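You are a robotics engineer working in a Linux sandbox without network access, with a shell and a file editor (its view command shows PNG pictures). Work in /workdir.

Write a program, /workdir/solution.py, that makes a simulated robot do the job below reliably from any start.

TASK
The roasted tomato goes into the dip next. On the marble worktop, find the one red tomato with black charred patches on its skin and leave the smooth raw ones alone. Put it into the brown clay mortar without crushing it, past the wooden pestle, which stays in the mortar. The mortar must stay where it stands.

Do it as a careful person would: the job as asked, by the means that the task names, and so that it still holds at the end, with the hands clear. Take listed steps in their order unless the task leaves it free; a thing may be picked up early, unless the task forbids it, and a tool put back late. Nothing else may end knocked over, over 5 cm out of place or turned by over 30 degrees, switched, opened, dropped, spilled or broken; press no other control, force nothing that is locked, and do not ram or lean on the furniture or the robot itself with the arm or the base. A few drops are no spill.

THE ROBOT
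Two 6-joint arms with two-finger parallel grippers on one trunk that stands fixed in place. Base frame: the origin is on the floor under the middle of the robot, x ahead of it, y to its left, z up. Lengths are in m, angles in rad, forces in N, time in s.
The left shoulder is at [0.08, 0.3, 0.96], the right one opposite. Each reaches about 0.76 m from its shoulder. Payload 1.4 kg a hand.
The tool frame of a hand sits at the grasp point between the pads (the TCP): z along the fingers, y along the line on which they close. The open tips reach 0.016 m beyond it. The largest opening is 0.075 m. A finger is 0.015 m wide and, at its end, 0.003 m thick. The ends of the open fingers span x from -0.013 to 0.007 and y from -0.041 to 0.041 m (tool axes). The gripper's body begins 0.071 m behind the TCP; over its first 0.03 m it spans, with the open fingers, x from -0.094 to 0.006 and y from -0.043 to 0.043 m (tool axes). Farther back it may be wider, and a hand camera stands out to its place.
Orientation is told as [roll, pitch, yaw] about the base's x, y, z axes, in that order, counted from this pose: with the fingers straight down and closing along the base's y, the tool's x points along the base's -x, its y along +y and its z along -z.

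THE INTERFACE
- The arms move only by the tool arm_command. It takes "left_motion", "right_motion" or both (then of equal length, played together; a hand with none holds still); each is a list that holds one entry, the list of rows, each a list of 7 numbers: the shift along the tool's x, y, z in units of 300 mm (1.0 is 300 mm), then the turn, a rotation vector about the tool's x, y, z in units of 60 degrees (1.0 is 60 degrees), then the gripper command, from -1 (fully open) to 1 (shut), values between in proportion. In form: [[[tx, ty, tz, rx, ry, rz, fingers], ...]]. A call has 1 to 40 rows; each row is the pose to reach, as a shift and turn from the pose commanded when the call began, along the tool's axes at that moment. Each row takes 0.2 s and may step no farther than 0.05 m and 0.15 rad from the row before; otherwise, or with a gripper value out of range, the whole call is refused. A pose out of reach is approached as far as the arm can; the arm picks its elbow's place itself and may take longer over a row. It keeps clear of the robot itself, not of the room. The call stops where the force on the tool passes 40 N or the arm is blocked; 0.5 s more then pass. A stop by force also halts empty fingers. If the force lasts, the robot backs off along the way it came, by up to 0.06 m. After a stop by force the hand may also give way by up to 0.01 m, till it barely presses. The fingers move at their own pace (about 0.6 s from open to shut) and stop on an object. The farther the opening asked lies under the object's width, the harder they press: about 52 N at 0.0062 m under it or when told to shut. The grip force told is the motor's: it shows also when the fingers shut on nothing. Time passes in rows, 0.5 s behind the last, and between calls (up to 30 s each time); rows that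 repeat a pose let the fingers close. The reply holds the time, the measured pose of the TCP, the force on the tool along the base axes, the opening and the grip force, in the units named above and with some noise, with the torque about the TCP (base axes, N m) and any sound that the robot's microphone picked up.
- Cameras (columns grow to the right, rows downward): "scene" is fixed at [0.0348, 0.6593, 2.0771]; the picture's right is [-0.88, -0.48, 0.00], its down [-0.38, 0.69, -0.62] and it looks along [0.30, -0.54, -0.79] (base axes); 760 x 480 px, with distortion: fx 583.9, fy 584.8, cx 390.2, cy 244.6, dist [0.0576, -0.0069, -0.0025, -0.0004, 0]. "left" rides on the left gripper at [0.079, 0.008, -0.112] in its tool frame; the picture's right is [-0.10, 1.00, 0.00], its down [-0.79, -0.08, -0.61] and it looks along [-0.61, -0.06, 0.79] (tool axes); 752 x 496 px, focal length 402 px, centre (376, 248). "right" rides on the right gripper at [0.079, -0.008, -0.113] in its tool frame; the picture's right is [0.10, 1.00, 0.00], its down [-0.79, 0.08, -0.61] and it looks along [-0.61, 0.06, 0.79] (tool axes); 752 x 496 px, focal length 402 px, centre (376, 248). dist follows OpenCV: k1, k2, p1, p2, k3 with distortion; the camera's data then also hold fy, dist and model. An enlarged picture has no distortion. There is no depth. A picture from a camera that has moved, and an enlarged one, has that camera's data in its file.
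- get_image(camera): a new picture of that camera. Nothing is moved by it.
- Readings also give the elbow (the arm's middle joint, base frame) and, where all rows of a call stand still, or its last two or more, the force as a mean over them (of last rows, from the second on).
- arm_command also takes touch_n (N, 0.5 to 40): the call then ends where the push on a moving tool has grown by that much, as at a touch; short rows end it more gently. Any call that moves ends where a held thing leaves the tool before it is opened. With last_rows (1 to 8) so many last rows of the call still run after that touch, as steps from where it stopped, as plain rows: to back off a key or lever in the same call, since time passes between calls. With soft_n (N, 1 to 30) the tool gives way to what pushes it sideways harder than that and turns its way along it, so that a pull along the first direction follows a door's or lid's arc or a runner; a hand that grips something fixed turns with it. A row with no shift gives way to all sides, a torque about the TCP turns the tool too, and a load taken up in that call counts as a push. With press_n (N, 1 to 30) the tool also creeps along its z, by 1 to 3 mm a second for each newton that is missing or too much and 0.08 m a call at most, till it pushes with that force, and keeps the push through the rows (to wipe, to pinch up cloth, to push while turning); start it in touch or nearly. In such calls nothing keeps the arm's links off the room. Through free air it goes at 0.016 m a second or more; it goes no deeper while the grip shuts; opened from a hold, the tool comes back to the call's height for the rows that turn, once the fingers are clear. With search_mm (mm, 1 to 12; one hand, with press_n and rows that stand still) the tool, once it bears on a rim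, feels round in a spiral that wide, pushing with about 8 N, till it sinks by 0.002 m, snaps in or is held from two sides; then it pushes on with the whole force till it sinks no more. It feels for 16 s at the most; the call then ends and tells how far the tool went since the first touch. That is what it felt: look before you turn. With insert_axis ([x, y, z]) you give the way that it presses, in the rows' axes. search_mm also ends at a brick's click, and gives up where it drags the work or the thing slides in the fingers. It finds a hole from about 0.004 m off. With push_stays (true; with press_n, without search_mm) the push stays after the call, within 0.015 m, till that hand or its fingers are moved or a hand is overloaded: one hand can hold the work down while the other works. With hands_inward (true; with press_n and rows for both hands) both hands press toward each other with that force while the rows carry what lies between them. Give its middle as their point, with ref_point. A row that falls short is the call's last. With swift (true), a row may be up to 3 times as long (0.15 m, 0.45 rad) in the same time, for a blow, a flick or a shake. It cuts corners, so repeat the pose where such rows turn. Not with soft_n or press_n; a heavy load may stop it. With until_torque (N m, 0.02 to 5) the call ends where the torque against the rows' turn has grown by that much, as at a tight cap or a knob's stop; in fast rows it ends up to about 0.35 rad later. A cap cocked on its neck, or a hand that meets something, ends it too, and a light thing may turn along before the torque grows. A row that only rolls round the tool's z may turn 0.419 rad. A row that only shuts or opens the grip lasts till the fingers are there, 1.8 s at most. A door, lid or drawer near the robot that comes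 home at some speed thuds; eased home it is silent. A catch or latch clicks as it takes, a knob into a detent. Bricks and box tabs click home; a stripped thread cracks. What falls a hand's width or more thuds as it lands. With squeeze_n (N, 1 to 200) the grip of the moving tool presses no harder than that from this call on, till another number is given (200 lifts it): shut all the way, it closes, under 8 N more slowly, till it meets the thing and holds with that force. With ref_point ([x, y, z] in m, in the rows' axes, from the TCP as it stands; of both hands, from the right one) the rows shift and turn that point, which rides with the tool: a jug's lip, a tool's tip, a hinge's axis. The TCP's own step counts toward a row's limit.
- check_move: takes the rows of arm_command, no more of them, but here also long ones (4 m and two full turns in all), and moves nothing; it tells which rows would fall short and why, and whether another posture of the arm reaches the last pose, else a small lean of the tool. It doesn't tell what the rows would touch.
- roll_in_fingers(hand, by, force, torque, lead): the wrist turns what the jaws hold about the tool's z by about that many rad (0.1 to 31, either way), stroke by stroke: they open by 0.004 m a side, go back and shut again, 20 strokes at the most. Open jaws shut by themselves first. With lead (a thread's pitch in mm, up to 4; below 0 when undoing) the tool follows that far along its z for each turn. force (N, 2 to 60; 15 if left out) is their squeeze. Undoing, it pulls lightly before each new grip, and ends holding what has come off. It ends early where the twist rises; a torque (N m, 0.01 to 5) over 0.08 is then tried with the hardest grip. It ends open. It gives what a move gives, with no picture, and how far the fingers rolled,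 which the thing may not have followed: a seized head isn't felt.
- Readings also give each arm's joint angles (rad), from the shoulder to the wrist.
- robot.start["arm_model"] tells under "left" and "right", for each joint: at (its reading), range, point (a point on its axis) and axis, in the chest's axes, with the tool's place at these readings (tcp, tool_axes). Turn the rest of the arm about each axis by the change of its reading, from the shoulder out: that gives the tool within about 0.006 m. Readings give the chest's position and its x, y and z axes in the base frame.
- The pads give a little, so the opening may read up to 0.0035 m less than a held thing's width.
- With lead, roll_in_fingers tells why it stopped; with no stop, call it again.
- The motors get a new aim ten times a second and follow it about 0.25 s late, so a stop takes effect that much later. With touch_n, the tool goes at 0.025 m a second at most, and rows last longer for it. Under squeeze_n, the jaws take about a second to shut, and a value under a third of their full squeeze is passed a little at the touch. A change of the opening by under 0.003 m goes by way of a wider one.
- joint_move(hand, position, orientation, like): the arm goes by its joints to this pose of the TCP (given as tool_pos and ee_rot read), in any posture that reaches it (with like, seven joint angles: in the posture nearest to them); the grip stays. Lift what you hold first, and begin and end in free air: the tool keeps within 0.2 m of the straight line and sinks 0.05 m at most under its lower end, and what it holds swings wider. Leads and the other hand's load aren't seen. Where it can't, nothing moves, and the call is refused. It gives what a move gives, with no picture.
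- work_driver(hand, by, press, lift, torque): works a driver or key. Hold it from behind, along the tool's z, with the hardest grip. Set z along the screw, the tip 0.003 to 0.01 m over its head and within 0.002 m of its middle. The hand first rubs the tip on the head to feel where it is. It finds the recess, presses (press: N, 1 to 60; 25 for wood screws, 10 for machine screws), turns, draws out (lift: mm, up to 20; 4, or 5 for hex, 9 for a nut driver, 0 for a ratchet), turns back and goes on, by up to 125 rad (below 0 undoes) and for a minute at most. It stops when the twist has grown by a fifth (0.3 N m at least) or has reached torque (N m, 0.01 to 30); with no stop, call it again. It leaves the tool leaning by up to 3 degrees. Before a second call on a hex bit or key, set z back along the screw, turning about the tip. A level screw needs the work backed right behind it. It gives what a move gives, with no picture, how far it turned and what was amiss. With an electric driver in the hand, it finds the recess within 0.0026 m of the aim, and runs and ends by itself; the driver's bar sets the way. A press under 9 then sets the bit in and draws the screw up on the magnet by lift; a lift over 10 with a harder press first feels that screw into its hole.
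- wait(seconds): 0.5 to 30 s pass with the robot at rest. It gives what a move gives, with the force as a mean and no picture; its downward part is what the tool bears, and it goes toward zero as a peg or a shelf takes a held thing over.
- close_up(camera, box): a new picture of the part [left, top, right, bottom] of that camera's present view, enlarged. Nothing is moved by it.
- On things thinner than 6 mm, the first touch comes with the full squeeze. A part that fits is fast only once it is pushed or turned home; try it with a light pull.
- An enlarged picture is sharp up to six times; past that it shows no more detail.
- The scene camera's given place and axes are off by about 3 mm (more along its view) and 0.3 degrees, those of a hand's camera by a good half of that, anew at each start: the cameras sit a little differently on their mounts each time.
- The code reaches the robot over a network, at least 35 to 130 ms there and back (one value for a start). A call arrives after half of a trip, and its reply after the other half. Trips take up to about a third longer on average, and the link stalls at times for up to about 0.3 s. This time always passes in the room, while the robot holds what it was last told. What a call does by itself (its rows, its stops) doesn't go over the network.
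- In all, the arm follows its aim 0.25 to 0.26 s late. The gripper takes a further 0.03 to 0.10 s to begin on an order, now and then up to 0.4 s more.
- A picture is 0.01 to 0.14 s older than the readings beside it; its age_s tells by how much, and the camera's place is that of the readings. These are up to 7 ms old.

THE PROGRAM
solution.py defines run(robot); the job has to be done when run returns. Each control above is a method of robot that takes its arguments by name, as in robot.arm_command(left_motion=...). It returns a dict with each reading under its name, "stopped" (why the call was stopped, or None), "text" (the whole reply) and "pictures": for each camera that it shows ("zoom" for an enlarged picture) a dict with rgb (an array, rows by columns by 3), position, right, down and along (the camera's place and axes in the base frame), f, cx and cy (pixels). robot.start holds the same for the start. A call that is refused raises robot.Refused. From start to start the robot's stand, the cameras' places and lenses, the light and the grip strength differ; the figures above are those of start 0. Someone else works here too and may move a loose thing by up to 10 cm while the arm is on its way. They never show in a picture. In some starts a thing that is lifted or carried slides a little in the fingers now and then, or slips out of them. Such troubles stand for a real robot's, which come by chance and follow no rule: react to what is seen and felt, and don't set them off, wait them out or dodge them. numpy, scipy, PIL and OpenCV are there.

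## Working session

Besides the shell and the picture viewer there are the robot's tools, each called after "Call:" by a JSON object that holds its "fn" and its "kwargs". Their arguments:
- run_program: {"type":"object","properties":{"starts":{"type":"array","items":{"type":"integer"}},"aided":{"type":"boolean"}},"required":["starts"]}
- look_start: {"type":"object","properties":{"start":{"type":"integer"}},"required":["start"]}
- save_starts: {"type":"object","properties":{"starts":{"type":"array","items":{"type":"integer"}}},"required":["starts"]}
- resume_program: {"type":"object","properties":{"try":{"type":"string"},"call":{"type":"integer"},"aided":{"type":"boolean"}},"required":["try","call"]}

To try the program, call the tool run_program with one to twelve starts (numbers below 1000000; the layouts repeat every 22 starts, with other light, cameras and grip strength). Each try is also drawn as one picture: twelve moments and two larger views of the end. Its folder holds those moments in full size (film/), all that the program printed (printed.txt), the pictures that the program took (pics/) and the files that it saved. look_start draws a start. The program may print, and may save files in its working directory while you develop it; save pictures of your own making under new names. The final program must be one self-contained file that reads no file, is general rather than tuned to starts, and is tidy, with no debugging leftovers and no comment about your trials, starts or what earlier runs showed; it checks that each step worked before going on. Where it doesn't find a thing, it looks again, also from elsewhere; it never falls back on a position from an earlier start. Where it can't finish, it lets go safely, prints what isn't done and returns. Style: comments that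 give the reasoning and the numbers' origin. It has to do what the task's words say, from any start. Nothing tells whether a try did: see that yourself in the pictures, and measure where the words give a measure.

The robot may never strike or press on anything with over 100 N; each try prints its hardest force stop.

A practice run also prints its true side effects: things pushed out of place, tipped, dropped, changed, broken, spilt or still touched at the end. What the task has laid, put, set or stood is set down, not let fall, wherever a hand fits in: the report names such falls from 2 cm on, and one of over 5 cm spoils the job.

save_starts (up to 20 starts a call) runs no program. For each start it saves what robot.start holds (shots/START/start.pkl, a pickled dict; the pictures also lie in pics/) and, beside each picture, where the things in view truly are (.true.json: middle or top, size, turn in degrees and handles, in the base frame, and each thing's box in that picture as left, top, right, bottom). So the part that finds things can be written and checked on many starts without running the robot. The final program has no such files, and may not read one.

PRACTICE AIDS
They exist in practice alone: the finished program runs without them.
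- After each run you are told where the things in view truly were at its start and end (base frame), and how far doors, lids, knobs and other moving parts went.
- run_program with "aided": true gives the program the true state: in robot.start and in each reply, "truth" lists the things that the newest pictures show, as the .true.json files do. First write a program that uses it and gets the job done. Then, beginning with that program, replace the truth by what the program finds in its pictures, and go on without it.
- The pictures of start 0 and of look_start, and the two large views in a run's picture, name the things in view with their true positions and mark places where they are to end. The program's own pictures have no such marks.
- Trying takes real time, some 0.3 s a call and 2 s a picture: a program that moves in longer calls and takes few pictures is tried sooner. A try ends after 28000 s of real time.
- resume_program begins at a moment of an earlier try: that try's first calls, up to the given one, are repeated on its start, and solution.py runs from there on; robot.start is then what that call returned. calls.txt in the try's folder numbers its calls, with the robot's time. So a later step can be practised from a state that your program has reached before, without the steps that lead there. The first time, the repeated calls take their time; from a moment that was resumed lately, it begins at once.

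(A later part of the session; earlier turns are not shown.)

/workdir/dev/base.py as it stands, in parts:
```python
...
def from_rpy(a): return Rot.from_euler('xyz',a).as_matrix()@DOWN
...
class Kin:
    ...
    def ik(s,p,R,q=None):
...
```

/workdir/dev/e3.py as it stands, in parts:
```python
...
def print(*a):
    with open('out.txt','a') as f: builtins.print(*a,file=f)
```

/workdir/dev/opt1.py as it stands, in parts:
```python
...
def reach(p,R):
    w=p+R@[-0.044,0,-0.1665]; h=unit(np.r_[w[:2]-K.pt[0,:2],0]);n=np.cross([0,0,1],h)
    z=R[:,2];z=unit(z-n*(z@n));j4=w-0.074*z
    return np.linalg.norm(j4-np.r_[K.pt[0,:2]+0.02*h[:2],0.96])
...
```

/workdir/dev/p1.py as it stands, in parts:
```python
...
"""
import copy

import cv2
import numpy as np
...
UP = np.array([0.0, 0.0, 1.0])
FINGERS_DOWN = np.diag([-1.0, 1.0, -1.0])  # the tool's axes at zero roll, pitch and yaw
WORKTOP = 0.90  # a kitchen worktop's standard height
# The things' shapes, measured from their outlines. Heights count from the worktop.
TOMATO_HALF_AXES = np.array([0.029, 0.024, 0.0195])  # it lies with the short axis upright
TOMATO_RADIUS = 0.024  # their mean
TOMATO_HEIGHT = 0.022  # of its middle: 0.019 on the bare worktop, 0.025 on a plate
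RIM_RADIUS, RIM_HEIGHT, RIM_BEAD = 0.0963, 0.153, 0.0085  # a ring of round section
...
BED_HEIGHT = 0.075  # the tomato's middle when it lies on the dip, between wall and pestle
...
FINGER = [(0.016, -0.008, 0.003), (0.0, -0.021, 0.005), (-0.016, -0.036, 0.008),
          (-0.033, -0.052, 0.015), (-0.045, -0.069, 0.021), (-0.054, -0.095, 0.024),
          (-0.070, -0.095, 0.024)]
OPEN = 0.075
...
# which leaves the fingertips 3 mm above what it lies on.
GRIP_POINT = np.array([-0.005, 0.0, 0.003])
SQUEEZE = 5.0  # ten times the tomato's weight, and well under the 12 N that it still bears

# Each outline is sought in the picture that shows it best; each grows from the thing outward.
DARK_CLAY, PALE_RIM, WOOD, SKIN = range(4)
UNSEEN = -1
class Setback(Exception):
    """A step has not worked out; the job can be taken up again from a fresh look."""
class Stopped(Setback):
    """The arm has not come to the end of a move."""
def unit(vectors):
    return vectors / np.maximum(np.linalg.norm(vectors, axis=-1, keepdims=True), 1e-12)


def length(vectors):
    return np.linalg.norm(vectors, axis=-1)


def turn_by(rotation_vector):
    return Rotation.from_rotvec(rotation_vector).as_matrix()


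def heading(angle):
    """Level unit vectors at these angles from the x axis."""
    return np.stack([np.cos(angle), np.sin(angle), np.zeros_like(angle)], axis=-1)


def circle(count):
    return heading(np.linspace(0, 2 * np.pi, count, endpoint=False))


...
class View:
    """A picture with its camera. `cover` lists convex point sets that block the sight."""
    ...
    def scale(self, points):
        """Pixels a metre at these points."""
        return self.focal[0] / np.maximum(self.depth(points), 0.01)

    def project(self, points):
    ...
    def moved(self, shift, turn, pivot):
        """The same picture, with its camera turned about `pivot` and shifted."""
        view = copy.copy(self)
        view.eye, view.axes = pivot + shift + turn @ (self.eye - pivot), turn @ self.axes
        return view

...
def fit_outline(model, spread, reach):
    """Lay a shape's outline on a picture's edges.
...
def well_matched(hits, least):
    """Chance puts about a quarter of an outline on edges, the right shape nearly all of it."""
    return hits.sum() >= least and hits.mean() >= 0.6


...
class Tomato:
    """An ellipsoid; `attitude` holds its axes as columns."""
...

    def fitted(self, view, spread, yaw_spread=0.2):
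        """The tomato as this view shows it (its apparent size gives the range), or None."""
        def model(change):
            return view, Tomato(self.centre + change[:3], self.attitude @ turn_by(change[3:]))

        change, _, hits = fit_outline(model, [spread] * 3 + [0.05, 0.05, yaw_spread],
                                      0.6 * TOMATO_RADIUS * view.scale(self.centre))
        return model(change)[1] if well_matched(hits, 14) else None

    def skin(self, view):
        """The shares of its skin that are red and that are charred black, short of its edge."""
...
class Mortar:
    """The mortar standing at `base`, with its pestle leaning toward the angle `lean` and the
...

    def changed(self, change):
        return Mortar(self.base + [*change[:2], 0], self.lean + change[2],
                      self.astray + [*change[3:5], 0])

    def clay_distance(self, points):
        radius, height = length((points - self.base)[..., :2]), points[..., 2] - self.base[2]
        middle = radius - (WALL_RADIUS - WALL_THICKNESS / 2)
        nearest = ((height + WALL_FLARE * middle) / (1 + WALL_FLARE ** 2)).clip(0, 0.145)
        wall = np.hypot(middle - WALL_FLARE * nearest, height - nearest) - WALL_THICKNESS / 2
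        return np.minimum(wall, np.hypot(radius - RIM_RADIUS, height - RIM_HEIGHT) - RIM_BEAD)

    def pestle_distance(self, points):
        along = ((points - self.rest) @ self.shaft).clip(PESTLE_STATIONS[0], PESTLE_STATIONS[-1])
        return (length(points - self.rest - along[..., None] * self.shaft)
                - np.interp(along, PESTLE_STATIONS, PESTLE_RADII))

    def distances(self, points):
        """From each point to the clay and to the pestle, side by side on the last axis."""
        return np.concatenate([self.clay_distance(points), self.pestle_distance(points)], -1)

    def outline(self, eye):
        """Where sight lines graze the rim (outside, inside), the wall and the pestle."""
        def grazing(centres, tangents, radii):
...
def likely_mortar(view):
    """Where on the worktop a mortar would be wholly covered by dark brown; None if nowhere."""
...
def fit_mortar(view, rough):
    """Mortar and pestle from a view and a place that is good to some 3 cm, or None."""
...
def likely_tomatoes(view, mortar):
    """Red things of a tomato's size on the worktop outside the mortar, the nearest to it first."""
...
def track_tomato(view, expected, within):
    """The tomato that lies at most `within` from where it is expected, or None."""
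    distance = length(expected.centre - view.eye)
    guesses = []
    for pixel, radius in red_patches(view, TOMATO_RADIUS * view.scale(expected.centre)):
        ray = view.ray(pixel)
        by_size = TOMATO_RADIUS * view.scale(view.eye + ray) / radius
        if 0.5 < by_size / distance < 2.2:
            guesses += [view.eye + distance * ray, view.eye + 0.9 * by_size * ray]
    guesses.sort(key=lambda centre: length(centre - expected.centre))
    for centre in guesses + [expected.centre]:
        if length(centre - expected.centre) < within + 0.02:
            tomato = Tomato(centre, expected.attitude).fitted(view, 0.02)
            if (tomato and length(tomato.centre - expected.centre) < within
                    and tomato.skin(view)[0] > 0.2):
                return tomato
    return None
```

View /workdir/view/a.png

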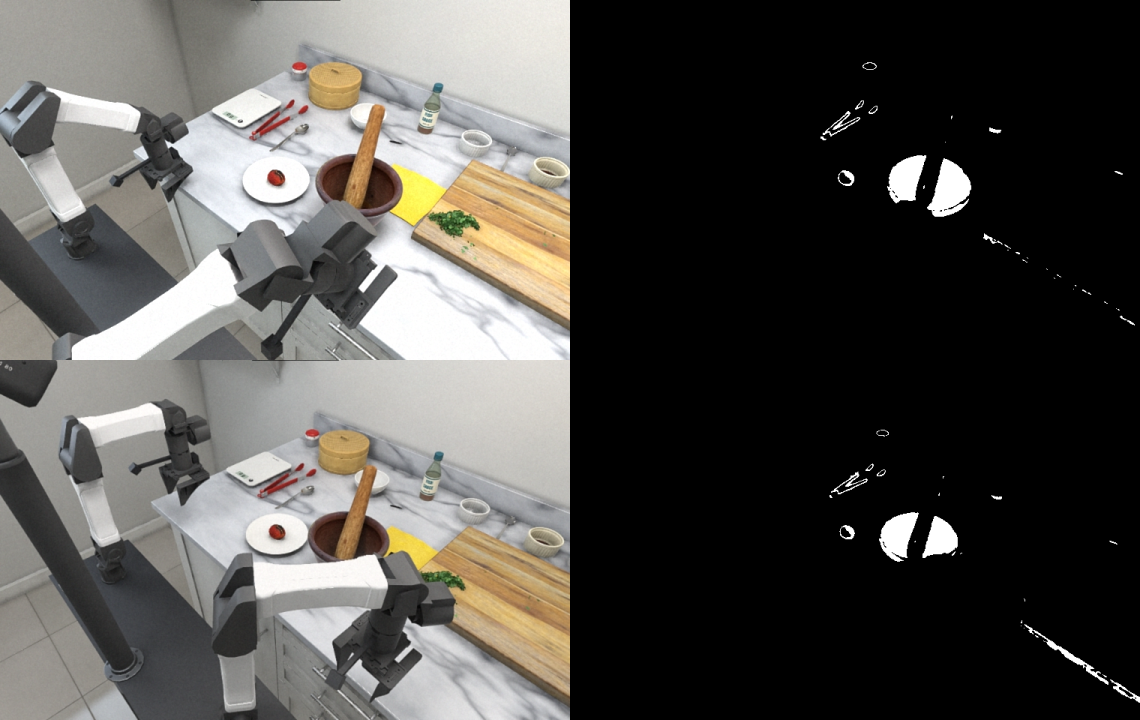

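```bash
cd /workdir/dev; cat > t6.py <<'EOF'
from base import *
import glob
np.set_printoptions(suppress=True,precision=3,linewidth=200)
for f in sorted(glob.glob('../runs/006_*/log.pkl')):
    s=f.split('start')[1].split('/')[0];st=pickle.load(open(f'../shots/{s}/start.pkl','rb'));K=Kin(st,'right')
    prev=None;E=[];Dq=[]
    for n,p,R,r in pickle.load(open(f,'rb')):
        if n!='move' or r['stopped']: continue
        qm=np.array(r['right_joint angles'])[K.use];qm2=K.ik(np.array(r['right_tool_pos']),from_rpy(r['right_ee_rot']),qm);qc=K.ik(p,R,qm)
        if qc is None or qm2 is None: continue
        if prev is not None: E.append(qc-qm2);Dq.append(qm-prev)
        prev=qm
    E=np.array(E);Dq=np.array(Dq)
    print(s,'+',np.array([np.median(E[Dq[:,j]>.02,j]) for j in range(6)]),'-',np.array([np.median(E[Dq[:,j]<-.02,j]) for j in range(6)]))
print(K.rng.T,K.q0,K.pt,K.ax,sep='\n')
print(st['arm_model']['right'].keys(), [k for k in st])
print(r.keys())
EOF
python3 t6.py 2>/dev/null; cat ../runs/006_start0/out.txt | head -40
```

```text
0 + [0.003 0.007 0.003 0.003 0.007 0.005] - [-0.002 -0.007 -0.006 -0.009 -0.003 -0.003]
12 + [ 0.003  0.011  0.005 -0.     0.001  0.005] - [-0.002 -0.007 -0.008 -0.008 -0.002  0.002]
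14 + [ 0.     0.015  0.004  0.003 -0.     0.004] - [ 0.001 -0.011 -0.014 -0.009  0.002 -0.002]
2 + [0.003 0.009 0.004 0.002 0.005 0.003] - [ 0.    -0.005 -0.005 -0.007  0.    -0.005]
25 + [ 0.006  0.01   0.005 -0.001  0.014  0.01 ] - [-0.005 -0.011 -0.011 -0.007 -0.01  -0.006]
29 + [0.001 0.01  0.005 0.001 0.002 0.005] - [-0.011 -0.007 -0.013 -0.007 -0.005  0.001]
38 + [0.004 0.009 0.008 0.004 0.002 0.004] - [   nan -0.006 -0.006 -0.013    nan    nan]
9 + [0.005 0.01  0.005 0.004 0.006 0.003] - [-0.004 -0.008 -0.012 -0.006 -0.009 -0.006]
[[-2.583 -1.536  0.035 -1.536  0.035 -2.059]
 [ 3.019  2.059  3.054  1.536  3.107  2.059]]
[ 0.004  0.138  2.066  0.935  1.563 -0.004]
[[ 0.06  -0.3    0.919]
 [ 0.08  -0.3    0.96 ]
 [ 0.116 -0.3    1.222]
 [ 0.349 -0.299  1.125]
 [ 0.389 -0.299  1.051]
 [ 0.349 -0.299  1.016]]
[[ 0.     0.     1.   ]
 [-0.004  1.     0.   ]
 [-0.004  1.     0.   ]
 [-0.004  1.     0.   ]
 [-1.    -0.004 -0.002]
 [ 0.002  0.008 -1.   ]]
dict_keys(['at', 'range', 'point', 'axis', 'slides', 'tcp', 'tool_axes']) ['stopped', 'text', 'clock', 'left_tool_pos', 'left_ee_rot', 'left_wrist_force', 'left_wrist_torque', 'left_grip_width', 'left_gripper_force', 'left_joint angles', 'left_elbow', 'right_tool_pos', 'right_ee_rot', 'right_wrist_force', 'right_wrist_torque', 'right_grip_width', 'right_gripper_force', 'right_joint angles', 'right_elbow', 'chest position', 'chest axes', 'pictures', 'arm_model']
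dict_keys(['stopped', 'text', '5.08 times; it has an f, cx and cy of its own', 'truth', 'pictures'])
[ 0.3  -0.3   1.03] [ 2  1 -2] [ 2 -1  1] 0.075 0.1
[ 0.27 -0.36  1.12] [-1 -1  1] [ 1 -1  1] 0.075 0.1
[ 0.423 -0.229  1.13 ] [-3 -1 -3] [-4 -2 -6] 0.075 0.0
[ 0.521 -0.21   1.11 ] [1 0 1] [-4 -1 -4] 0.075 0.2
[ 0.423 -0.229  1.13 ] [1 0 0] [4 1 4] 0.075 0.0
[ 0.457 -0.009  1.096] [-1  0  0] [-5 -5 -7] 0.075 0.1
[0.498 0.021 0.988] [ 0 -1  6] [0 0 2] 0.075 0.1
[0.521 0.038 0.96 ] [-4 -1  1] [-8 -6 -2] 0.075 0.0
  * t1 roasted tomato [0.521, 0.07, 0.925] -93.0 0
[0.525 0.071 0.927] [-2 -3  0] [-5 -4 -1] 0.075 0.1
[0.525 0.071 0.927] [ 0 -2  3] [-1 -1  1] 0.0499 4.2
[0.49  0.046 0.969] [ 0 -1 -9] [4 3 0] 0.0494 4.3
  * t4 roasted tomato [0.487, 0.045, 0.954] -98.0 2
[0.428 0.002 1.096] [  2  -1 -10] [ 0 -1 -5] 0.0494 3.8
[ 0.423 -0.229  1.12 ] [ 1  1 -2] [4 2 5] 0.0494 4.2
  * m1 roasted tomato [0.419, -0.228, 1.115] -123.0 2
[ 0.521 -0.21   1.11 ] [-2  0 -1] [-2  0 -1] 0.0494 3.8
  * m2 roasted tomato [0.514, -0.208, 1.106] -123.0 4
[ 0.545 -0.205  1.06 ] [-3  1  0] [-8 -2 -5] 0.0494 3.2
  * m3 roasted tomato [0.538, -0.203, 1.056] -126.0 10
[ 0.55  -0.204  1.025] [-1  1  3] [-2  0 -2] 0.0494 3.8
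  * m3b roasted tomato [0.544, -0.202, 1.024] -125.0 15
[ 0.545 -0.211  0.982] [-3  1  7] [-6 -1 -1] 0.0494 4.2
  * m4 roasted tomato [0.537, -0.209, 0.984] -125.0 20
[ 0.545 -0.211  0.982] [-4  2  7] [0 0 0] 0.0595 0.0
  * zo roasted tomato [0.534, -0.21, 0.977] -125.0 12
[ 0.521 -0.21   1.11 ] [ 0 -1 -4] [8 0 6] 0.0595 0.0
[ 0.374 -0.238  1.13 ] [ 1 -1 -1] [4 0 5] 0.0595 0.0
[ 0.27 -0.36  1.12] [4 1 0] [1 2 2] 0.0595 0.1
```

```bash
cd /workdir/dev; python3 - <<'EOF'
s=open('p1.py').read()
s=s.replace("TOMATO_HALF_AXES = np.array([0.029, 0.024, 0.0195])","TOMATO_HALF_AXES = np.array([0.0285, 0.0239, 0.0214])")
s=s.replace("GRIP_POINT = np.array([-0.005, 0.0, 0.003])","GRIP_POINT = np.array([-0.004, 0.0, 0.004])")
s=s.replace('''    def fitted(self, view, spread, yaw_spread=0.2):
        """The tomato as this view shows it (its apparent size gives the range), or None."""
        def model(change):
            return view, Tomato(self.centre + change[:3], self.attitude @ turn_by(change[3:]))

        change, _, hits = fit_outline(model, [spread] * 3 + [0.05, 0.05, yaw_spread],
                                      0.6 * TOMATO_RADIUS * view.scale(self.centre))
        return model(change)[1] if well_matched(hits, 14) else None
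''','''    def changed(self, change):
        return Tomato(self.centre + change[:3], self.attitude @ turn_by(change[3:]))

    def carried(self, position, attitude):
        """Into the base frame from a frame with this pose."""
        return Tomato(position + attitude @ self.centre, attitude @ self.attitude)

    def fitted(self, view):
        """The tomato as this view shows it (its apparent size gives the range), or None.
        Unless the first fit leaves no doubt, other headings of the long axis are tried too."""
        fits = []
        for yaw in np.radians([0, 60, -60]):
            guess = self.changed([0, 0, 0, 0, 0, yaw])
            change, _, hits = fit_outline(lambda change: (view, guess.changed(change)),
                                          [0.02, 0.02, 0.02, 0.1, 0.1, 0.3],
                                          0.6 * TOMATO_RADIUS * view.scale(self.centre))
            if well_matched(hits, 14):
                fits.append((hits.mean(), guess.changed(change)))
                if hits.mean() > 0.85:
                    break
        return max(fits, key=lambda fit: fit[0])[1] if fits else None
''')
s=s.replace(".fitted(view, 0.02)",".fitted(view)")
open('p1.py','w').write(s)
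EOF
cat > p2.py <<'EOF'


# ------------------------------------------------------------------------------------------ arm

def hand_parts(opening):
    """Points on the hand's convex parts in the tool frame, no more than 2 cm apart where it
    matters: the fingers, the body, the wrist, and the camera on its stalk."""
    fingers = [[(x, side * (opening / 2 + depth), z) for z, edge, thickness in FINGER
                for x in np.linspace(edge, 0.006, 2 + int(-edge / 0.018))
                for depth in (0, thickness)] for side in (-1, 1)]
    body = list(product([-0.095, -0.045, 0.006], np.linspace(-0.043, 0.043, 7), [-0.068, -0.09]))
    wrist = np.vstack([radius * circle(12) + (-0.044, 0, z)
                       for radius, z in ((0.05, -0.112), (0.068, -0.165), (0.068, -0.21))])
    stalk = list(product(np.linspace(-0.015, 0.07, 9), [-0.012, 0.012], [-0.12]))
    camera = [(x, y, z) for x, z in ((0.068, -0.12), (0.087, -0.106), (0.099, -0.124))
              for y in (-0.021, 0.021)]
    return [np.array(part) for part in fingers + [body, wrist, stalk + camera]]


def shunned(distances, softness):
    """Residuals that grow steeply as distances shrink: least squares widens the smallest gap."""
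    return np.ravel(np.exp(-np.maximum(distances, 0) / softness)
                    - np.minimum(distances, 0) / softness)


class Arm:
    """One arm, moved by postures (its six joint angles), so that no row is ever out of reach."""

    JOINTS = [0, 1, 3, 4, 5, 6]  # the readings list seven joints; the third is a placeholder
    ELBOW, ROLL = 2, 5
    LEAST_ELBOW = 0.58  # it is straight at 0.24; this keeps 7 mm of reach for corrections
    DRAG = np.array([2, 7, 5, 4, 3, 3]) / 1000  # friction leaves each joint this far short

    def __init__(self, robot, side):
        self.robot, self.side, self.reply = robot, side, robot.start
        self.outward = 1 if side == "left" else -1
        model = {key: np.array(value) for key, value in robot.start["arm_model"][side].items()}
        chest, axes = np.array(robot.start["chest position"]), np.array(robot.start["chest axes"])
        self.home = model["at"][self.JOINTS]
        self.pivots = chest + model["point"][self.JOINTS] @ axes
        self.hinges = unit(model["axis"][self.JOINTS] @ axes)
        self.tcp = chest + model["tcp"] @ axes
        self.tool = Rotation.from_matrix((model["tool_axes"] @ axes).T).as_matrix()
        self.limits = (model["range"][self.JOINTS] + [0.08, -0.08]).T
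        self.limits[0, self.ELBOW] = self.LEAST_ELBOW
        self.command, self.asked_opening = self.joints, OPEN

    @property
    def joints(self):
        return np.array(self.reply[self.side + "_joint angles"])[self.JOINTS]

    @property
    def opening(self):
        return self.reply[self.side + "_grip_width"]

    @property
    def pose(self):
        turn = Rotation.from_euler("xyz", self.reply[self.side + "_ee_rot"]).as_matrix()
        return np.array(self.reply[self.side + "_tool_pos"]), turn @ FINGERS_DOWN

    def chain(self, postures):
        """The TCP, the tool's axes and the joints' places, for one posture or a list of them."""
        turn, shift, places = np.eye(3), np.zeros(3), []
        for hinge, pivot, angle in zip(self.hinges, self.pivots, (postures - self.home).T):
            places.append(turn @ pivot + shift)
            turn = turn @ turn_by(np.multiply.outer(angle, hinge))
            shift = places[-1] - turn @ pivot
        return turn @ self.tcp + shift, turn @ self.tool, places

    def parts(self):
        """Convex point sets that enclose the hand and the links (under 9 cm thick) as they are."""
        position, attitude = self.pose
        ball = 0.045 * unit(np.array(list(product([-1, 0, 1], repeat=3))))
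        places = self.chain(self.joints)[2]
        return ([position + part @ attitude.T for part in hand_parts(self.opening)]
                + [np.vstack([a + ball, b + ball]) for a, b in zip(places, places[1:])])

    def bearing(self, point):
        x, y, _ = point - self.pivots[0]
        return np.arctan2(y, x)

    def facing(self, bearing, bends=(0.7, 1.2, 0.7)):
        """The posture with these bends of shoulder, elbow and wrist; half stretched by default."""
        return np.array([bearing, *bends, np.pi / 2, 0.0])

    def posture(self, wishes, near):
        """The posture around `near` that best meets `wishes`: residuals of the tool's pose."""
        near = near.clip(*self.limits)
        return least_squares(
            lambda joints: np.hstack([*wishes(*self.chain(joints)[:2]), 0.1 * (joints - near)]),
            near, bounds=self.limits, ftol=1e-5, max_nfev=100).x

    def reaching(self, position, attitude, near):
        return self.posture(lambda place, axes: [(place - position) / 0.001,
                                                 (axes - attitude).ravel() / 0.05], near)

    def send(self, postures):
        """One call with a row for each of these postures."""
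        start, axes, _ = self.chain(self.command)
        positions, attitudes, _ = self.chain(postures)
        rows = np.column_stack([(positions - start) @ axes / 0.3,
                                Rotation.from_matrix(axes.T @ attitudes).as_rotvec() / (np.pi / 3),
                                np.full(len(postures), 1 - 2 * self.asked_opening / OPEN)])
        self.reply = self.robot.arm_command(**{self.side + "_motion": [rows.tolist()]},
                                            squeeze_n=SQUEEZE)
        self.command = postures[-1]
        if self.reply["stopped"] or "out of reach" in self.reply["text"]:
            self.command = self.joints  # the robot does the same when it cuts a call short
            raise Stopped(self.reply["stopped"] or "a pose was out of reach")

    def run_through(self, commands, pace):
        """Pass these postures at up to `pace` a row (and 4 rad a metre), easing in and out."""
        corners = [self.command, *commands]
        path = np.vstack([np.linspace(a, b, 20) for a, b in zip(corners, corners[1:])])
        positions, attitudes, _ = self.chain(path)
        turns = length(np.diff(attitudes, axis=0).reshape(-1, 9)) / np.sqrt(2)
        way = np.append(0, np.maximum(length(np.diff(positions, axis=0)), turns / 4).cumsum())
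        times = np.linspace(0, 1, 2 + int(1.5 * way[-1] / pace))[1:]
        stations = way[-1] * times ** 2 * (3 - 2 * times)
        rows = np.column_stack([np.interp(stations, way, angles) for angles in path.T])
        for first in range(0, len(rows), 40):
            self.send(rows[first:first + 40])

    def follow(self, postures, pace, nudges=0):
        """Move through these postures, aiming ahead by what friction holds back. A small
        remainder is nudged away gently; a large one means that something is in the way."""
        moves = np.diff([self.joints, *postures], axis=0)
        self.run_through(postures + self.DRAG * (moves / 0.003).clip(-1, 1), pace)
        goal = self.chain(postures[-1])[0]
        for nudges_left in range(nudges, -1, -1):
            miss = length(self.chain(self.joints)[0] - goal)
            if miss > 0.025:
                raise Stopped(f"the {self.side} hand stays {miss:.3f} m short of its goal")
            if miss < 0.002 or not nudges_left:
                break
            self.run_through([self.command + (postures[-1] - self.joints).clip(-0.006, 0.006)],
                             pace)

    def travel(self, goal, mortar):
        """Go to a posture through free air, on an arc bent away from mortar and worktop."""
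        start, times = self.joints, np.linspace(0, 1, 17)[:, None]
        if np.abs(goal - start).max() < 0.03:
            return
        # A ball at the TCP stands for a tomato in the fingers.
        hand = np.vstack(hand_parts(OPEN) + [0.03 * np.eye(3), -0.03 * np.eye(3)])

        def arc(bulge):
            path = start + times * (goal - start) + np.sin(np.pi * times) * bulge
            return path.clip(*self.limits)

        def gaps(bulge):
            positions, attitudes, _ = self.chain(arc(bulge))
            points = positions[:, None] + hand @ attitudes.transpose(0, 2, 1)
            gap = points[..., 2] - (WORKTOP + LOW_THINGS)
            return (np.hstack([gap, mortar.distances(points)]) if mortar else gap).min(axis=1)

        bulge = least_squares(lambda bulge: np.append(10 * shunned(gaps(bulge), 0.01), bulge),
                              np.zeros(6), ftol=1e-3, max_nfev=40).x
        gap = gaps(bulge)
        if gap.min() < min(0.025, gap[0], gap[-1]) - 0.005:
            raise Setback("there is no free way for the hand")
        self.follow(arc(bulge)[1:], BRISK)

    def fold_at_start(self):
        """Fold the arm before anything is known of the room. A hand that hangs before the
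        worktop's edge first goes up and back. The joint move names an absolute pose, so from
        here on the pose that the rows count from is known."""
        position, attitude = self.pose
        if position[2] < WORKTOP + 0.1:
            raised = np.array([position[0] - 0.04, position[1], WORKTOP + 0.12])
            self.follow([self.reaching(raised, attitude, self.joints)], BRISK)
        folded = self.facing(STANDBY_BEARING * self.outward, FOLDED)
        position, attitude, _ = self.chain(folded)
        self.reply = self.robot.joint_move(
            hand=self.side, position=position.tolist(), like=np.insert(folded, 2, 0).tolist(),
            orientation=Rotation.from_matrix(attitude @ FINGERS_DOWN).as_euler("xyz").tolist())
        self.command = self.joints if self.reply["stopped"] else folded

    def set_fingers(self, opening):
        """Seven still rows outlast the second that a gentle squeeze takes, and its delay."""
        self.asked_opening = min(opening, OPEN)
        self.send(np.tile(self.command, (7, 1)))
EOF
python3 - <<'EOF'
import pickle,numpy as np
from itertools import product
exec(open('p1.py').read());exec(open('p2.py').read())
np.set_printoptions(suppress=True,precision=3,linewidth=200)
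class R: pass
for s in (0,5,1):
  r=R();r.start=pickle.load(open(f'../shots/{s}/start.pkl','rb'))
  for side in('right','left'):
    a=Arm(r,side);print(s,side,a.joints,a.pose[0],a.chain(a.joints)[0])
a=Arm(r,'right')
def aim(az,t): return turn_by([0,0,az])@turn_by([0,-t,0])@FINGERS_DOWN
for rr,z,t in((.25,1.09,80),(.22,1.09,70),(.22,1.06,70),(.2,1.08,60),(.25,1.14,25),(.28,1.15,20),(.2,1.02,0)):
    q=a.reaching(a.pivots[0]*[1,1,0]+[rr,0,z],aim(0,np.radians(t)),a.facing(0));print(rr,z,t,q,a.chain(q)[0],np.array(a.chain(q)[2])[2:4].ravel())
EOF
```

```text
0 right [-0.003  0.138  2.066  0.935  1.564 -0.005] [ 0.306 -0.3    0.885] [ 0.306 -0.3    0.884]
0 left [-0.003  0.138  2.063  0.939  1.566 -0.005] [0.306 0.301 0.885] [0.306 0.3   0.885]
5 right [-0.632  0.024  1.585  1.529  1.576 -0.628] [ 0.237 -0.463  1.034] [ 0.237 -0.462  1.034]
5 left [ 0.007  0.08   1.522  1.497  1.567 -0.002] [0.314 0.298 1.034] [0.314 0.298 1.034]
1 right [-0.632  0.023  1.583  1.511  1.567 -0.628] [ 0.241 -0.464  1.034] [ 0.241 -0.464  1.034]
1 left [-0.005  0.084  1.525  1.529  1.578 -0.005] [0.306 0.303 1.033] [0.306 0.303 1.033]
0.25 1.09 80 [ 0.    -1.087  2.523  0.31   1.571  0.   ] [ 0.31 -0.3   1.09] [-0.154 -0.3    1.083  0.081 -0.3    1.175]
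0.22 1.09 70 [ 0.    -1.059  2.354  0.625  1.571  0.   ] [ 0.28 -0.3   1.09] [-0.15  -0.3    1.089  0.069 -0.3    1.214]
0.22 1.06 70 [ 0.    -1.123  2.485  0.558  1.571  0.   ] [ 0.28 -0.3   1.06] [-0.158 -0.3    1.074  0.069 -0.3    1.184]
0.2 1.08 60 [ 0.    -0.988  2.243  0.839  1.571  0.   ] [ 0.26 -0.3   1.08] [-0.14  -0.3    1.105  0.074 -0.3    1.238]
0.25 1.14 25 [ 0.    -0.201  1.367  1.456  1.571  0.   ] [ 0.31 -0.3   1.14] [ 0.027 -0.3    1.219  0.229 -0.3    1.37 ]
0.28 1.15 20 [ 0.    -0.091  1.238  1.456  1.571  0.   ] [ 0.34  -0.3    1.149] [ 0.056 -0.3    1.223  0.254 -0.3    1.378]
0.2 1.02 0 [ 0.    -0.125  1.778  1.456  1.571  0.   ] [ 0.26 -0.3   1.02] [ 0.047 -0.3    1.222  0.296 -0.3    1.261]
```

```bash
cd /workdir/dev; python3 - <<'EOF'
s=open('p1.py').read()
s=s.replace("import copy\n","import copy\nfrom itertools import product\n")
s=s.replace('''
# Each outline is sought''','''
LOW_THINGS = 0.03  # plate and cutting board are no higher
BRISK, GENTLE = 0.032, 0.012  # the tool's longest step in a row, in free air and near things
FOLDED = (-0.95, 2.4, 0.45)  # shoulder, elbow, wrist: the hand is back from the worktop
LOOKOUT = (-0.2, 1.4, 1.45)  # the same with the hand's camera looking down on it
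STANDBY_BEARING = 0.45  # folded arms point this far outward, out of the scene camera's way
ATTEMPTS = 6

# Each outline is sought''')
open('p1.py','w').write(s)
EOF
cat > p3.py <<'EOF'


# ------------------------------------------------------------------------------------------ job

class Cook:
    """The job's steps, and what is known so far."""

    # Heights of the tomato's middle on its way down: 4 cm clear of the rim, level with the rim,
    # the last from which the hand's camera still sees the rim, and on to just over the dip.
    LEVELS = [0.22, 0.165, 0.125, 0.105, BED_HEIGHT + 0.006]
    SIGHTED_LEVELS = 3

    def __init__(self, robot):
        self.robot = robot
        self.arms = {side: Arm(robot, side) for side in ("right", "left")}
        self.arm = self.arms["right"]  # the working arm; settled once the mortar is found
        self.mortar = None
        self.held = None  # the tomato in the tool frame, while it is in the fingers
        self.way_out = []  # postures that lead back to free air, the farthest first
        self.way_back = []  # the same for the place where the tomato was picked up
        self.offset = np.zeros(6)  # shift and turn from the hand's read pose to its seen one

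    # ---- looking

    def cover(self):
        parts = [part for arm in self.arms.values() for part in arm.parts()]
        if self.held:
            ball = 0.032 * unit(np.array(list(product([-1, 0, 1], repeat=3))))
            parts.append(self.held.carried(*self.arm.pose).centre + ball)
        return parts

    def picture(self, camera):
        return self.robot.get_image(camera=camera)["pictures"][camera]

    def look(self, camera):
        return View(self.picture(camera), self.cover(), 0.003)

    def close_up(self, camera, view, centre, radius):
        middle, half = view.project(centre), radius * view.scale(centre)
        corners = np.clip([middle - half, middle + half], 0, view.size).astype(int)
        if (corners[1] - corners[0]).min() < 24 or half > view.size[1] / 2:
            return view
        reply = self.robot.close_up(camera=camera, box=corners.ravel().tolist())
        return View(reply["pictures"]["zoom"], self.cover(), 0.003)

    def vantages(self):
        """Cameras to look with, one after the other, with the arms moved in between."""
        yield "scene"
        self.stand_back()
        yield "scene"
        for side, arm in self.arms.items():
            for bearing in (-0.8, -0.3, 0.3):
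                arm.travel(arm.facing(bearing * arm.outward, LOOKOUT), self.mortar)
                yield side
            self.stand_back()

    def sight_mortar(self, camera):
        view = self.look(camera)
        rough = likely_mortar(view)
        return rough and fit_mortar(self.close_up(camera, view, rough.mouth, 0.18), rough)

    def find_mortar(self):
        for camera in self.vantages():
            mortar = self.sight_mortar(camera)
            if mortar:
                return mortar
        raise Setback("the mortar with its pestle is nowhere to be seen")

    def sight_tomato(self, camera):
        """The red thing with a tomato's outline and black patches, or None."""
        view = self.look(camera)
        for rough in likely_tomatoes(view, self.mortar):
            near = self.close_up(camera, view, rough.centre, 0.09)
            tomato = track_tomato(near, rough, 0.08)
            # The charred part fills 3 to 25 % of the outline, depending on the side seen.
            if tomato and tomato.skin(near)[1] > 0.02:
                ray = unit(tomato.centre - near.eye)
                if ray[2] < -0.6:  # seen this steeply, the worktop tells the range best
                    tomato.centre += ray * (rough.centre[2] - tomato.centre[2]) / ray[2]
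                return tomato
        return None

    def find_tomato(self):
        for camera in self.vantages():
            tomato = self.sight_tomato(camera)
            if tomato:
                return tomato
        raise Setback("the roasted tomato is nowhere to be seen")

    def tomato_is_in_mortar(self):
        """Look down into the mortar, with the hand rolled so that its camera is on top; from
        either side if need be, as the pestle may hide the tomato."""
        arm, mortar = self.arm, self.mortar
        position, attitude = arm.pose
        camera = self.picture(arm.side)
        eye, gaze = (camera["position"] - position) @ attitude, camera["along"] @ attitude
        hand = np.vstack(hand_parts(OPEN))
        bed = mortar.base + BED_HEIGHT * UP

        def wishes(position, attitude):
            sight = bed - (position + attitude @ eye)
            return [sight[:2] / 0.1, (sight[2] + 0.2) / 0.05, (unit(sight) - attitude @ gaze) / 0.5,
                    30 * shunned(mortar.distances(position + hand @ attitude.T).min(), 0.01)]

        for roll in (1.8, -1.8):
            rolled = arm.facing(arm.bearing(mortar.base), (0.2, 1.4, 0.7))
            rolled[Arm.ROLL] = roll
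            arm.travel(arm.posture(wishes, rolled), mortar)
            if shows_tomato_inside(self.look(arm.side), mortar):
                return True
        return False

    # ---- picking up

    def grip_posture(self, tomato):
        """Fingers level on either side of the tomato, as steep as the arm's reach allows."""
        arm, hand = self.arm, np.vstack(hand_parts(OPEN))
        bulk = hand[:, 2] < -0.03  # all but the fingers' ends, which have to go low

        def gaps(position, attitude):
            points = position + hand @ attitude.T
            return np.append(self.mortar.distances(points).min(),
                             points[bulk, 2].min() - (tomato.centre[2] - TOMATO_HEIGHT))

        def wishes(position, attitude):
            return [(position + attitude @ GRIP_POINT - tomato.centre) / 0.001,
                    attitude[2, 1] / 0.1, attitude[2, 2] + np.cos(0.4),
                    10 * shunned(gaps(position, attitude), 0.006)]

        posture = arm.posture(wishes, arm.facing(arm.bearing(tomato.centre)))
        pose = arm.chain(posture)[:2]
        if length(wishes(*pose)[0]) > 3 or gaps(*pose).min() < 0.008:
            raise Setback("the hand cannot get to the tomato where it lies")
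        return posture

    def approach(self, tomato):
        """Slide the open fingers round the tomato in stages, looking at each, since it may have
        been moved. The farther it lies off their line, the farther back they line up anew."""
        arm, standoff = self.arm, 0.10
        for _ in range(12):
            grip = self.grip_posture(tomato)
            position, attitude, _ = arm.chain(grip)
            line = [arm.reaching(position - back * attitude[:, 2], attitude, grip)
                    for back in (0.10, (0.10 + standoff) / 2, standoff)]
            if self.way_out:
                ahead = (position - arm.pose[0]) @ attitude[:, 2]
                if ahead < min(standoff, 0.05) - 0.01:  # no sideways sweep beside the tomato
                    arm.follow([self.way_out[1]], GENTLE)
                self.way_out = line[:2]
                arm.follow(line[2:], GENTLE, nudges=2 if standoff == 0 else 0)
            else:
                arm.travel(line[2], self.mortar)
                self.way_out = line[:2]

            tomato = track_tomato(self.look(arm.side), tomato, 0.13)
            if not tomato:
                raise Setback("the tomato is no longer before the hand")
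            position, attitude = arm.pose
            miss = (tomato.centre - position) @ attitude - GRIP_POINT
            # Sideways the open fingers leave 9 mm, and they centre the tomato as they shut.
            if (np.abs(miss) < (0.004, 0.005, 0.005)).all():
                return
            aside = length(miss[:2])
            standoff = (0.10 if aside > 0.05 else 0.055 if aside > 0.01 or miss[2] > 0.075
                        else 0.012 if miss[2] > 0.03 else 0)
        raise Setback("the fingers would not line up with the tomato")

    def check_hold(self):
        """Note where the tomato sits in the fingers now; returns the picture taken for that."""
        expected, self.held = self.held, None
        if self.arm.opening < 0.03:  # even its short axis keeps the fingers farther apart
            raise Setback("the tomato is not in the fingers")
        picture = self.picture(self.arm.side)
        position, attitude = self.arm.pose
        seen = track_tomato(View(picture, self.cover(), 0.002),
                            expected.carried(position, attitude), 0.025)
        self.held = seen.carried(-position @ attitude, attitude.T) if seen else expected
        return picture

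    def pick_up(self, tomato):
        self.approach(tomato)
        self.way_back = self.way_out + [self.arm.joints]
        self.held = Tomato(GRIP_POINT, self.arm.pose[1].T @ tomato.attitude)
        self.arm.set_fingers(0)
        self.check_hold()
        x, _, z = self.held.centre
        if x > 0.006 or z > 0.014:
            self.let_go()
            raise Setback("the fingers had the tomato only by their edge")
        self.back_out()

    # ---- putting in

    def locate_hand(self, picture, doubt):
        """Correct the hand's read pose, and the pestle's lean, by how the camera sees them."""
        view, position = View(picture, self.cover(), 0.003), self.arm.pose[0]

        def model(change):
            offset = self.offset + change[:6]
            return (view.moved(offset[:3], turn_by(offset[3:]), position),
                    self.mortar.changed([0, 0, *change[6:]]))

        spread = doubt * np.array([0.008] * 3 + [0.06, 0.06, 0.02] + [0.1, 0.004, 0.004])
        change, cues, hits = fit_outline(model, spread, 50 * doubt)
        found = well_matched(hits[cues != WOOD], 12)
        if found:
            self.mortar = model(change)[1]
            self.offset = self.offset + change[:6]
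        return found

    def plan_descent(self, levels):
        """For each level, the posture that leaves the opened hand the most room; planned from
        the bottom up, where room is scarcest, each close to the one below."""
        arm, mortar = self.arm, self.mortar
        hand = np.vstack(hand_parts(arm.opening + RELEASE))
        turn = turn_by(self.offset[3:])

        def layout(position, attitude):
            position, attitude = position + self.offset[:3], turn @ attitude
            tomato = position + attitude @ self.held.centre
            # The tomato may come nearer than the hand: it has to rest against clay and wood.
            return tomato, np.append(mortar.distances(position + hand @ attitude.T),
                                     mortar.distances(tomato[None]) - TOMATO_RADIUS + 0.008)

        # It is at home in the half of the bowl away from the pestle.
        spot = mortar.base - 0.028 * heading(mortar.lean)
        postures = [arm.facing(arm.bearing(mortar.base))]
        for level in reversed(levels):
            def wishes(position, attitude):
                tomato, gaps = layout(position, attitude)
                return [(tomato - spot - level * UP) / (0.05, 0.05, 0.002),
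                        4 * shunned(gaps, 0.004)]

            postures.append(arm.posture(wishes, postures[-1]))
            if layout(*arm.chain(postures[-1])[:2])[1].min() < 0.002:
                raise Setback("the hand does not fit between pestle and rim")
        return postures[:0:-1]

    def put_in(self):
        arm, self.offset = self.arm, np.zeros(6)
        arm.travel(self.plan_descent(self.LEVELS)[0], self.mortar)
        if not self.locate_hand(self.check_hold(), doubt=1.0):
            raise Setback("the mortar is not under the hand as expected")
        for index in range(1, len(self.LEVELS)):
            self.way_out.append(arm.joints)
            arm.follow(self.plan_descent(self.LEVELS[index:])[:1], GENTLE, nudges=1)
            if index < self.SIGHTED_LEVELS:
                self.locate_hand(self.check_hold(), doubt=0.5)
        self.let_go()
        self.back_out()

    # ---- getting clear

    def let_go(self):
        self.held = None
        self.arm.set_fingers(self.arm.opening + RELEASE)

    def back_out(self):
        if self.way_out:
            self.arm.follow(self.way_out[::-1], GENTLE)
            self.way_out = []

    def stand_back(self):
        for arm in self.arms.values():
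            arm.travel(arm.facing(STANDBY_BEARING * arm.outward, FOLDED), self.mortar)

    def put_back(self):
        """Set a tomato that is still held down where it was picked up."""
        if self.held and self.arm.opening > 0.03:
            self.arm.travel(self.way_back[0], self.mortar)
            self.way_out = self.way_back[:-1]
            self.arm.follow(self.way_back[1:], GENTLE, nudges=1)
            self.let_go()
            self.back_out()

    # ---- the whole

    def attempt(self):
        """Take the job up from wherever it stands and bring it to its end."""
        self.back_out()
        if self.arm.opening < 0.03:
            self.held = None
        self.mortar = self.find_mortar()
        if not self.held:
            self.arm = min(self.arms.values(),
                           key=lambda arm: length(arm.pivots[0] - self.mortar.base))
            self.arm.asked_opening = OPEN
            self.stand_back()
            tomato = self.sight_tomato("scene")
            if not tomato and self.way_back and self.tomato_is_in_mortar():
                return
            self.pick_up(tomato or self.find_tomato())
        self.put_in()
        self.arm.asked_opening = OPEN
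        if not self.tomato_is_in_mortar():
            raise Setback("the tomato does not show in the mortar")

    def work(self):
        for arm in self.arms.values():
            arm.fold_at_start()
        for _ in range(ATTEMPTS):
            if self.tried(self.attempt):
                return True
        return False

    def tried(self, step):
        try:
            step()
        except (Setback, self.robot.Refused) as trouble:
            print(f"Setback: {trouble}")
            return False
        return True


def run(robot):
    cook = Cook(robot)
    done = cook.work()
    for step in (cook.back_out, cook.put_back, cook.stand_back):
        cook.tried(step)
    print("The roasted tomato lies in the mortar." if done
          else "Not done: the roasted tomato has not been seen lying in the mortar.")
EOF
cat >> p1.py <<'EOF'


def shows_tomato_inside(view, mortar):
    """Whether at least a fifth of a tomato's red shows through the mortar's mouth. The clay is
    reddish too, hence a stricter limit than on the worktop."""
    mouth = np.zeros_like(view.free)
    rim = view.project(mortar.mouth + RIM_RADIUS * circle(24)).clip(-5000, 5000)
    cv2.fillConvexPoly(mouth, cv2.convexHull(rim.astype(np.int32)), 1)
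    radius = TOMATO_RADIUS * view.scale(mortar.base + BED_HEIGHT * UP)
    red = cv2.morphologyEx(mouth & view.free & (view.redness > 2.4), cv2.MORPH_OPEN,
                           np.ones((int(0.2 * radius),) * 2))
    return red.sum() > 0.2 * np.pi * radius ** 2
EOF
sed -i 's/^LOW_THINGS = 0.03 /RELEASE = 0.01  # opening by this much frees the tomato and keeps the hand slim\n\nLOW_THINGS = 0.03 /' p1.py
cat > dbg.py <<'EOF'


# ---- development wrapper
import pickle as _pk, builtins as _b, traceback as _tb, time as _time
np.set_printoptions(suppress=True, precision=1, linewidth=200)
def _note(*a):
    with open('out.txt','a') as f: _b.print(*a,file=f)
class _Proxy:
    def __init__(s,r): s.r=r;s.start=r.start;s.Refused=r.Refused;s.log=[('start',{},_plain(r.start))]
    def __getattr__(s,n):
        def call(**k):
            rep=getattr(s.r,n)(**k);s.log.append((n,k,_plain(rep)))
            if 'right_tool_pos' in rep:
                h='left' if 'left_motion' in k or k.get('hand')=='left' else 'right'
                _note(len(s.log)-1,n,h,len(k.get(h+'_motion',[[]])[0]),'t',rep['clock'],np.array(rep[h+'_tool_pos'])*1e3,np.degrees(rep[h+'_ee_rot']).round(),'F',np.round(rep[h+'_wrist_force']),rep[h+'_grip_width'],rep['stopped'] or '')
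            else: _note(len(s.log)-1,n,k)
            return rep
        return call
def _plain(L):
    d={k:L[k] for k in L if k!='pictures'}
    d['pictures']={c:{k:p[k] for k in p} for c,p in L.get('pictures',{}).items()}
    return d
def _wrap(cls,name,fmt):
    f=getattr(cls,name)
    def g(s,*a,**k):
        t=_time.process_time();r=f(s,*a,**k);_note('   #',name,fmt(s,r),'%.1fs'%(_time.process_time()-t));return r
    setattr(cls,name,g)
_wrap(Cook,'sight_mortar',lambda s,r: r and (r.base*1e3,round(np.degrees(r.lean)),r.astray*1e3))
_wrap(Cook,'sight_tomato',lambda s,r: r and r.centre*1e3)
_wrap(Cook,'check_hold',lambda s,r: s.held.centre*1e3)
_wrap(Cook,'locate_hand',lambda s,r: (r,s.offset[:3]*1e3,np.degrees(s.offset[3:]),round(np.degrees(s.mortar.lean)),s.mortar.astray*1e3))
_wrap(Cook,'tomato_is_in_mortar',lambda s,r: r)
def _gaps(s,q=None):
    p,R=s.arm.pose if q is None else s.arm.chain(q)[:2];p=p+s.offset[:3];R=turn_by(s.offset[3:])@R
    P=p+np.vstack(hand_parts(s.arm.opening+RELEASE))@R.T;t=(p+R@s.held.centre)[None];m=s.mortar
    return (t[0]-m.base)*1e3,np.array([m.clay_distance(P).min(),m.pestle_distance(P).min(),m.clay_distance(t)[0]-.024,m.pestle_distance(t)[0]-.024])*1e3
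_wrap(Cook,'plan_descent',lambda s,r: ('now',*_gaps(s),'next',*_gaps(s,r[0])))
_lg=Cook.let_go
def _let(s): _note('   # let_go',*_gaps(s));_lg(s)
Cook.let_go=_let
_tt=track_tomato
def track_tomato(v,e,w):
    r=_tt(v,e,w);_note('   # track',r and (r.centre*1e3,np.round(r.skin(v),2).tolist()));return r
_run=run
def run(robot):
    p=_Proxy(robot)
    try: _run(p)
    except Exception: _tb.print_exc()
    finally: _pk.dump(p.log,open('log.pkl','wb'))
EOF
cat > mk.sh <<'EOF'
cd /workdir/dev; cat p1.py p2.py p3.py > sol.py; cat sol.py "$@" > ../solution.py
EOF
sh mk.sh dbg.py; cat > t7.py <<'EOF'
from sol import *
import pickle,time
np.set_printoptions(suppress=True,precision=3,linewidth=200)
class R: Refused=KeyError
r=R();r.start=pickle.load(open(f'../shots/0/start.pkl','rb'));c=Cook(r);a=c.arm
r.start['right_grip_width']=0.05
print(a.chain(a.facing(-.45,FOLDED)))
for m,t in (([.57,-.2],[.55,.059]),([.52,-.2],[.5,.059]),([.52,-.25],[.5,.009]),([.57,-.2],[.6,.09]),([.57,-.2],[.52,-.08]),([.57,-.2],[.45,-.15])):
    c.mortar=M=Mortar(np.r_[m,.9],np.radians(24.6));c.held=Tomato(GRIP_POINT)
    t0=time.time()
    try:
        q=c.grip_posture(Tomato(np.r_[t,.925]));p,Rm,_=a.chain(q);print('grip',q,p,np.degrees(Rotation.from_matrix(Rm@FINGERS_DOWN).as_euler('xyz')).round(),time.time()-t0)
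    except Setback as e: print(e)
    if t[1]>.06 or t[1]<0: continue
    t0=time.time();Q=c.plan_descent(c.LEVELS);print(time.time()-t0)
    for q in Q:
        p,Rm,_=a.chain(q);P=p+np.vstack(hand_parts(.06))@Rm.T;tt=(p+Rm@GRIP_POINT)[None]
        print(q,((tt[0]-M.base)*1e3).round(),np.degrees(Rotation.from_matrix(Rm@FINGERS_DOWN).as_euler('xyz')).round(),(np.array([M.clay_distance(P).min(),M.pestle_distance(P).min(),M.clay_distance(tt)[0]-.024,M.pestle_distance(tt)[0]-.024])*1e3).round(1))
EOF
python3 t7.py
```

```text
(array([ 0.289, -0.411,  1.083]), array([[-0.291,  0.435,  0.852],
       [ 0.141,  0.9  , -0.412],
       [-0.946,  0.   , -0.323]]), [array([ 0.06 , -0.3  ,  0.919]), array([ 0.078, -0.309,  0.96 ]), array([-0.115, -0.215,  1.113]), array([ 0.097, -0.318,  1.203]), array([ 0.172, -0.354,  1.216]), array([ 0.19 , -0.363,  1.167])])
grip [0.633 0.982 0.685 0.814 1.575 0.005] [0.545 0.056 0.926] [ -0. -38.  36.] 0.2015547752380371Traceback (most recent call last):
  File "/workdir/dev/t7.py", line 15, in <module>
    t0=time.time();Q=c.plan_descent(c.LEVELS);print(time.time()-t0)
                     ~~~~~~~~~~~~~~^^^^^^^^^^
  File "/workdir/dev/sol.py", line 866, in plan_descent
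    raise Setback("the hand does not fit between pestle and rim")
sol.Setback: the hand does not fit between pestle and rim
```

```bash
cd /workdir/dev; sed -i 's/\[1\].min() < 0.002:/[1].min() < -0.002:/' sol.py; sed -i 's/< -0.002:/< -1:/' sol.py; python3 t7.py; wc -l sol.py
```

```text
(array([ 0.289, -0.411,  1.083]), array([[-0.291,  0.435,  0.852],
       [ 0.141,  0.9  , -0.412],
       [-0.946,  0.   , -0.323]]), [array([ 0.06 , -0.3  ,  0.919]), array([ 0.078, -0.309,  0.96 ]), array([-0.115, -0.215,  1.113]), array([ 0.097, -0.318,  1.203]), array([ 0.172, -0.354,  1.216]), array([ 0.19 , -0.363,  1.167])])
grip [0.633 0.982 0.685 0.814 1.575 0.005] [0.545 0.056 0.926] [ -0. -38.  36.] 0.1765890121459961
0.27863216400146484
[-0.03   0.059  1.812 -0.062  0.913 -0.038] [-25. -12. 220.] [ 30. -78.   6.] [48.1 70.9 63.2 64.1]
[ 0.08   0.426  1.671 -0.207  1.022 -0.065] [ 49.  32. 122.] [ 21. -73.  16.] [ -4.5  -1.1  -3.1 -34.6]
[ 0.103  0.405  1.795 -0.332  1.144 -0.06 ] [ 46.  26. 101.] [ 14. -74.  17.] [ -3.8   0.4  -4.1 -33. ]
[ 0.103  0.436  1.664 -0.065  1.152 -0.073] [42. 24. 88.] [ 16. -65.  15.] [ -3.1   0.2  -4.4 -31.3]
[ 0.086  0.569  1.378  0.379  1.052 -0.225] [32. 24. 65.] [ 16. -52.  23.] [ -2.9   0.6  -3.8 -27.1]
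grip [ 0.684  0.912  0.762  0.937  1.569 -0.002] [0.496 0.056 0.926] [  0. -30.  39.] 0.1822061538696289
0.16632080078125
[0.225 0.869 0.703 0.986 1.747 0.273] [99.  8. 66.] [  1. -35.  -6.] [ -4.9 -14.4   0.6  26.2]
[0.225 0.869 0.703 0.988 1.747 0.272] [98.  8. 65.] [  0. -35.  -6.] [ -4.8 -14.5   0.3  26. ]
[0.225 0.869 0.703 0.991 1.746 0.273] [98.  8. 65.] [  0. -34.  -6.] [ -5.1 -14.8  -0.2  25.5]
[0.231 0.847 0.755 0.946 1.775 0.25 ] [99.  6. 64.] [ -2. -36.  -4.] [ -4.6 -14.1   0.8  26.8]
[0.232 0.847 0.755 0.946 1.775 0.25 ] [99.  6. 64.] [ -2. -36.  -4.] [ -4.8 -14.2   0.9  26.9]
grip [ 0.612  0.804  0.937  0.927  1.571 -0.   ] [0.496 0.006 0.927] [  0. -27.  35.] 0.11369776725769043
0.12230229377746582
[0.125 0.823 0.779 0.96  1.65  0.165] [98. 13. 66.] [  2. -33.  -4.] [ -4.6 -15.7  -0.1  24.9]
[0.125 0.823 0.779 0.96  1.65  0.165] [98. 13. 66.] [  2. -33.  -4.] [ -4.7 -15.6  -0.1  24.9]
[0.125 0.824 0.779 0.96  1.65  0.165] [98. 13. 65.] [  2. -33.  -4.] [ -4.8 -15.6   0.   25.1]
[0.132 0.809 0.81  0.937 1.643 0.097] [97. 16. 65.] [ -0. -34.   1.] [ -4.4 -16.8  -0.3  24.5]
[ 0.125  0.687  1.215  0.674  1.627 -0.045] [73.  6. 14.] [ -5. -32.  10.] [ -5.  -15.7  -7.   27. ]
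grip [ 0.625  1.099  0.58   0.593  1.57  -0.001] [0.595 0.087 0.925] [ -0. -50.  36.] 0.0584409236907959
the hand cannot get to the tomato where it lies
the hand cannot get to the tomato where it lies
951 sol.py
```

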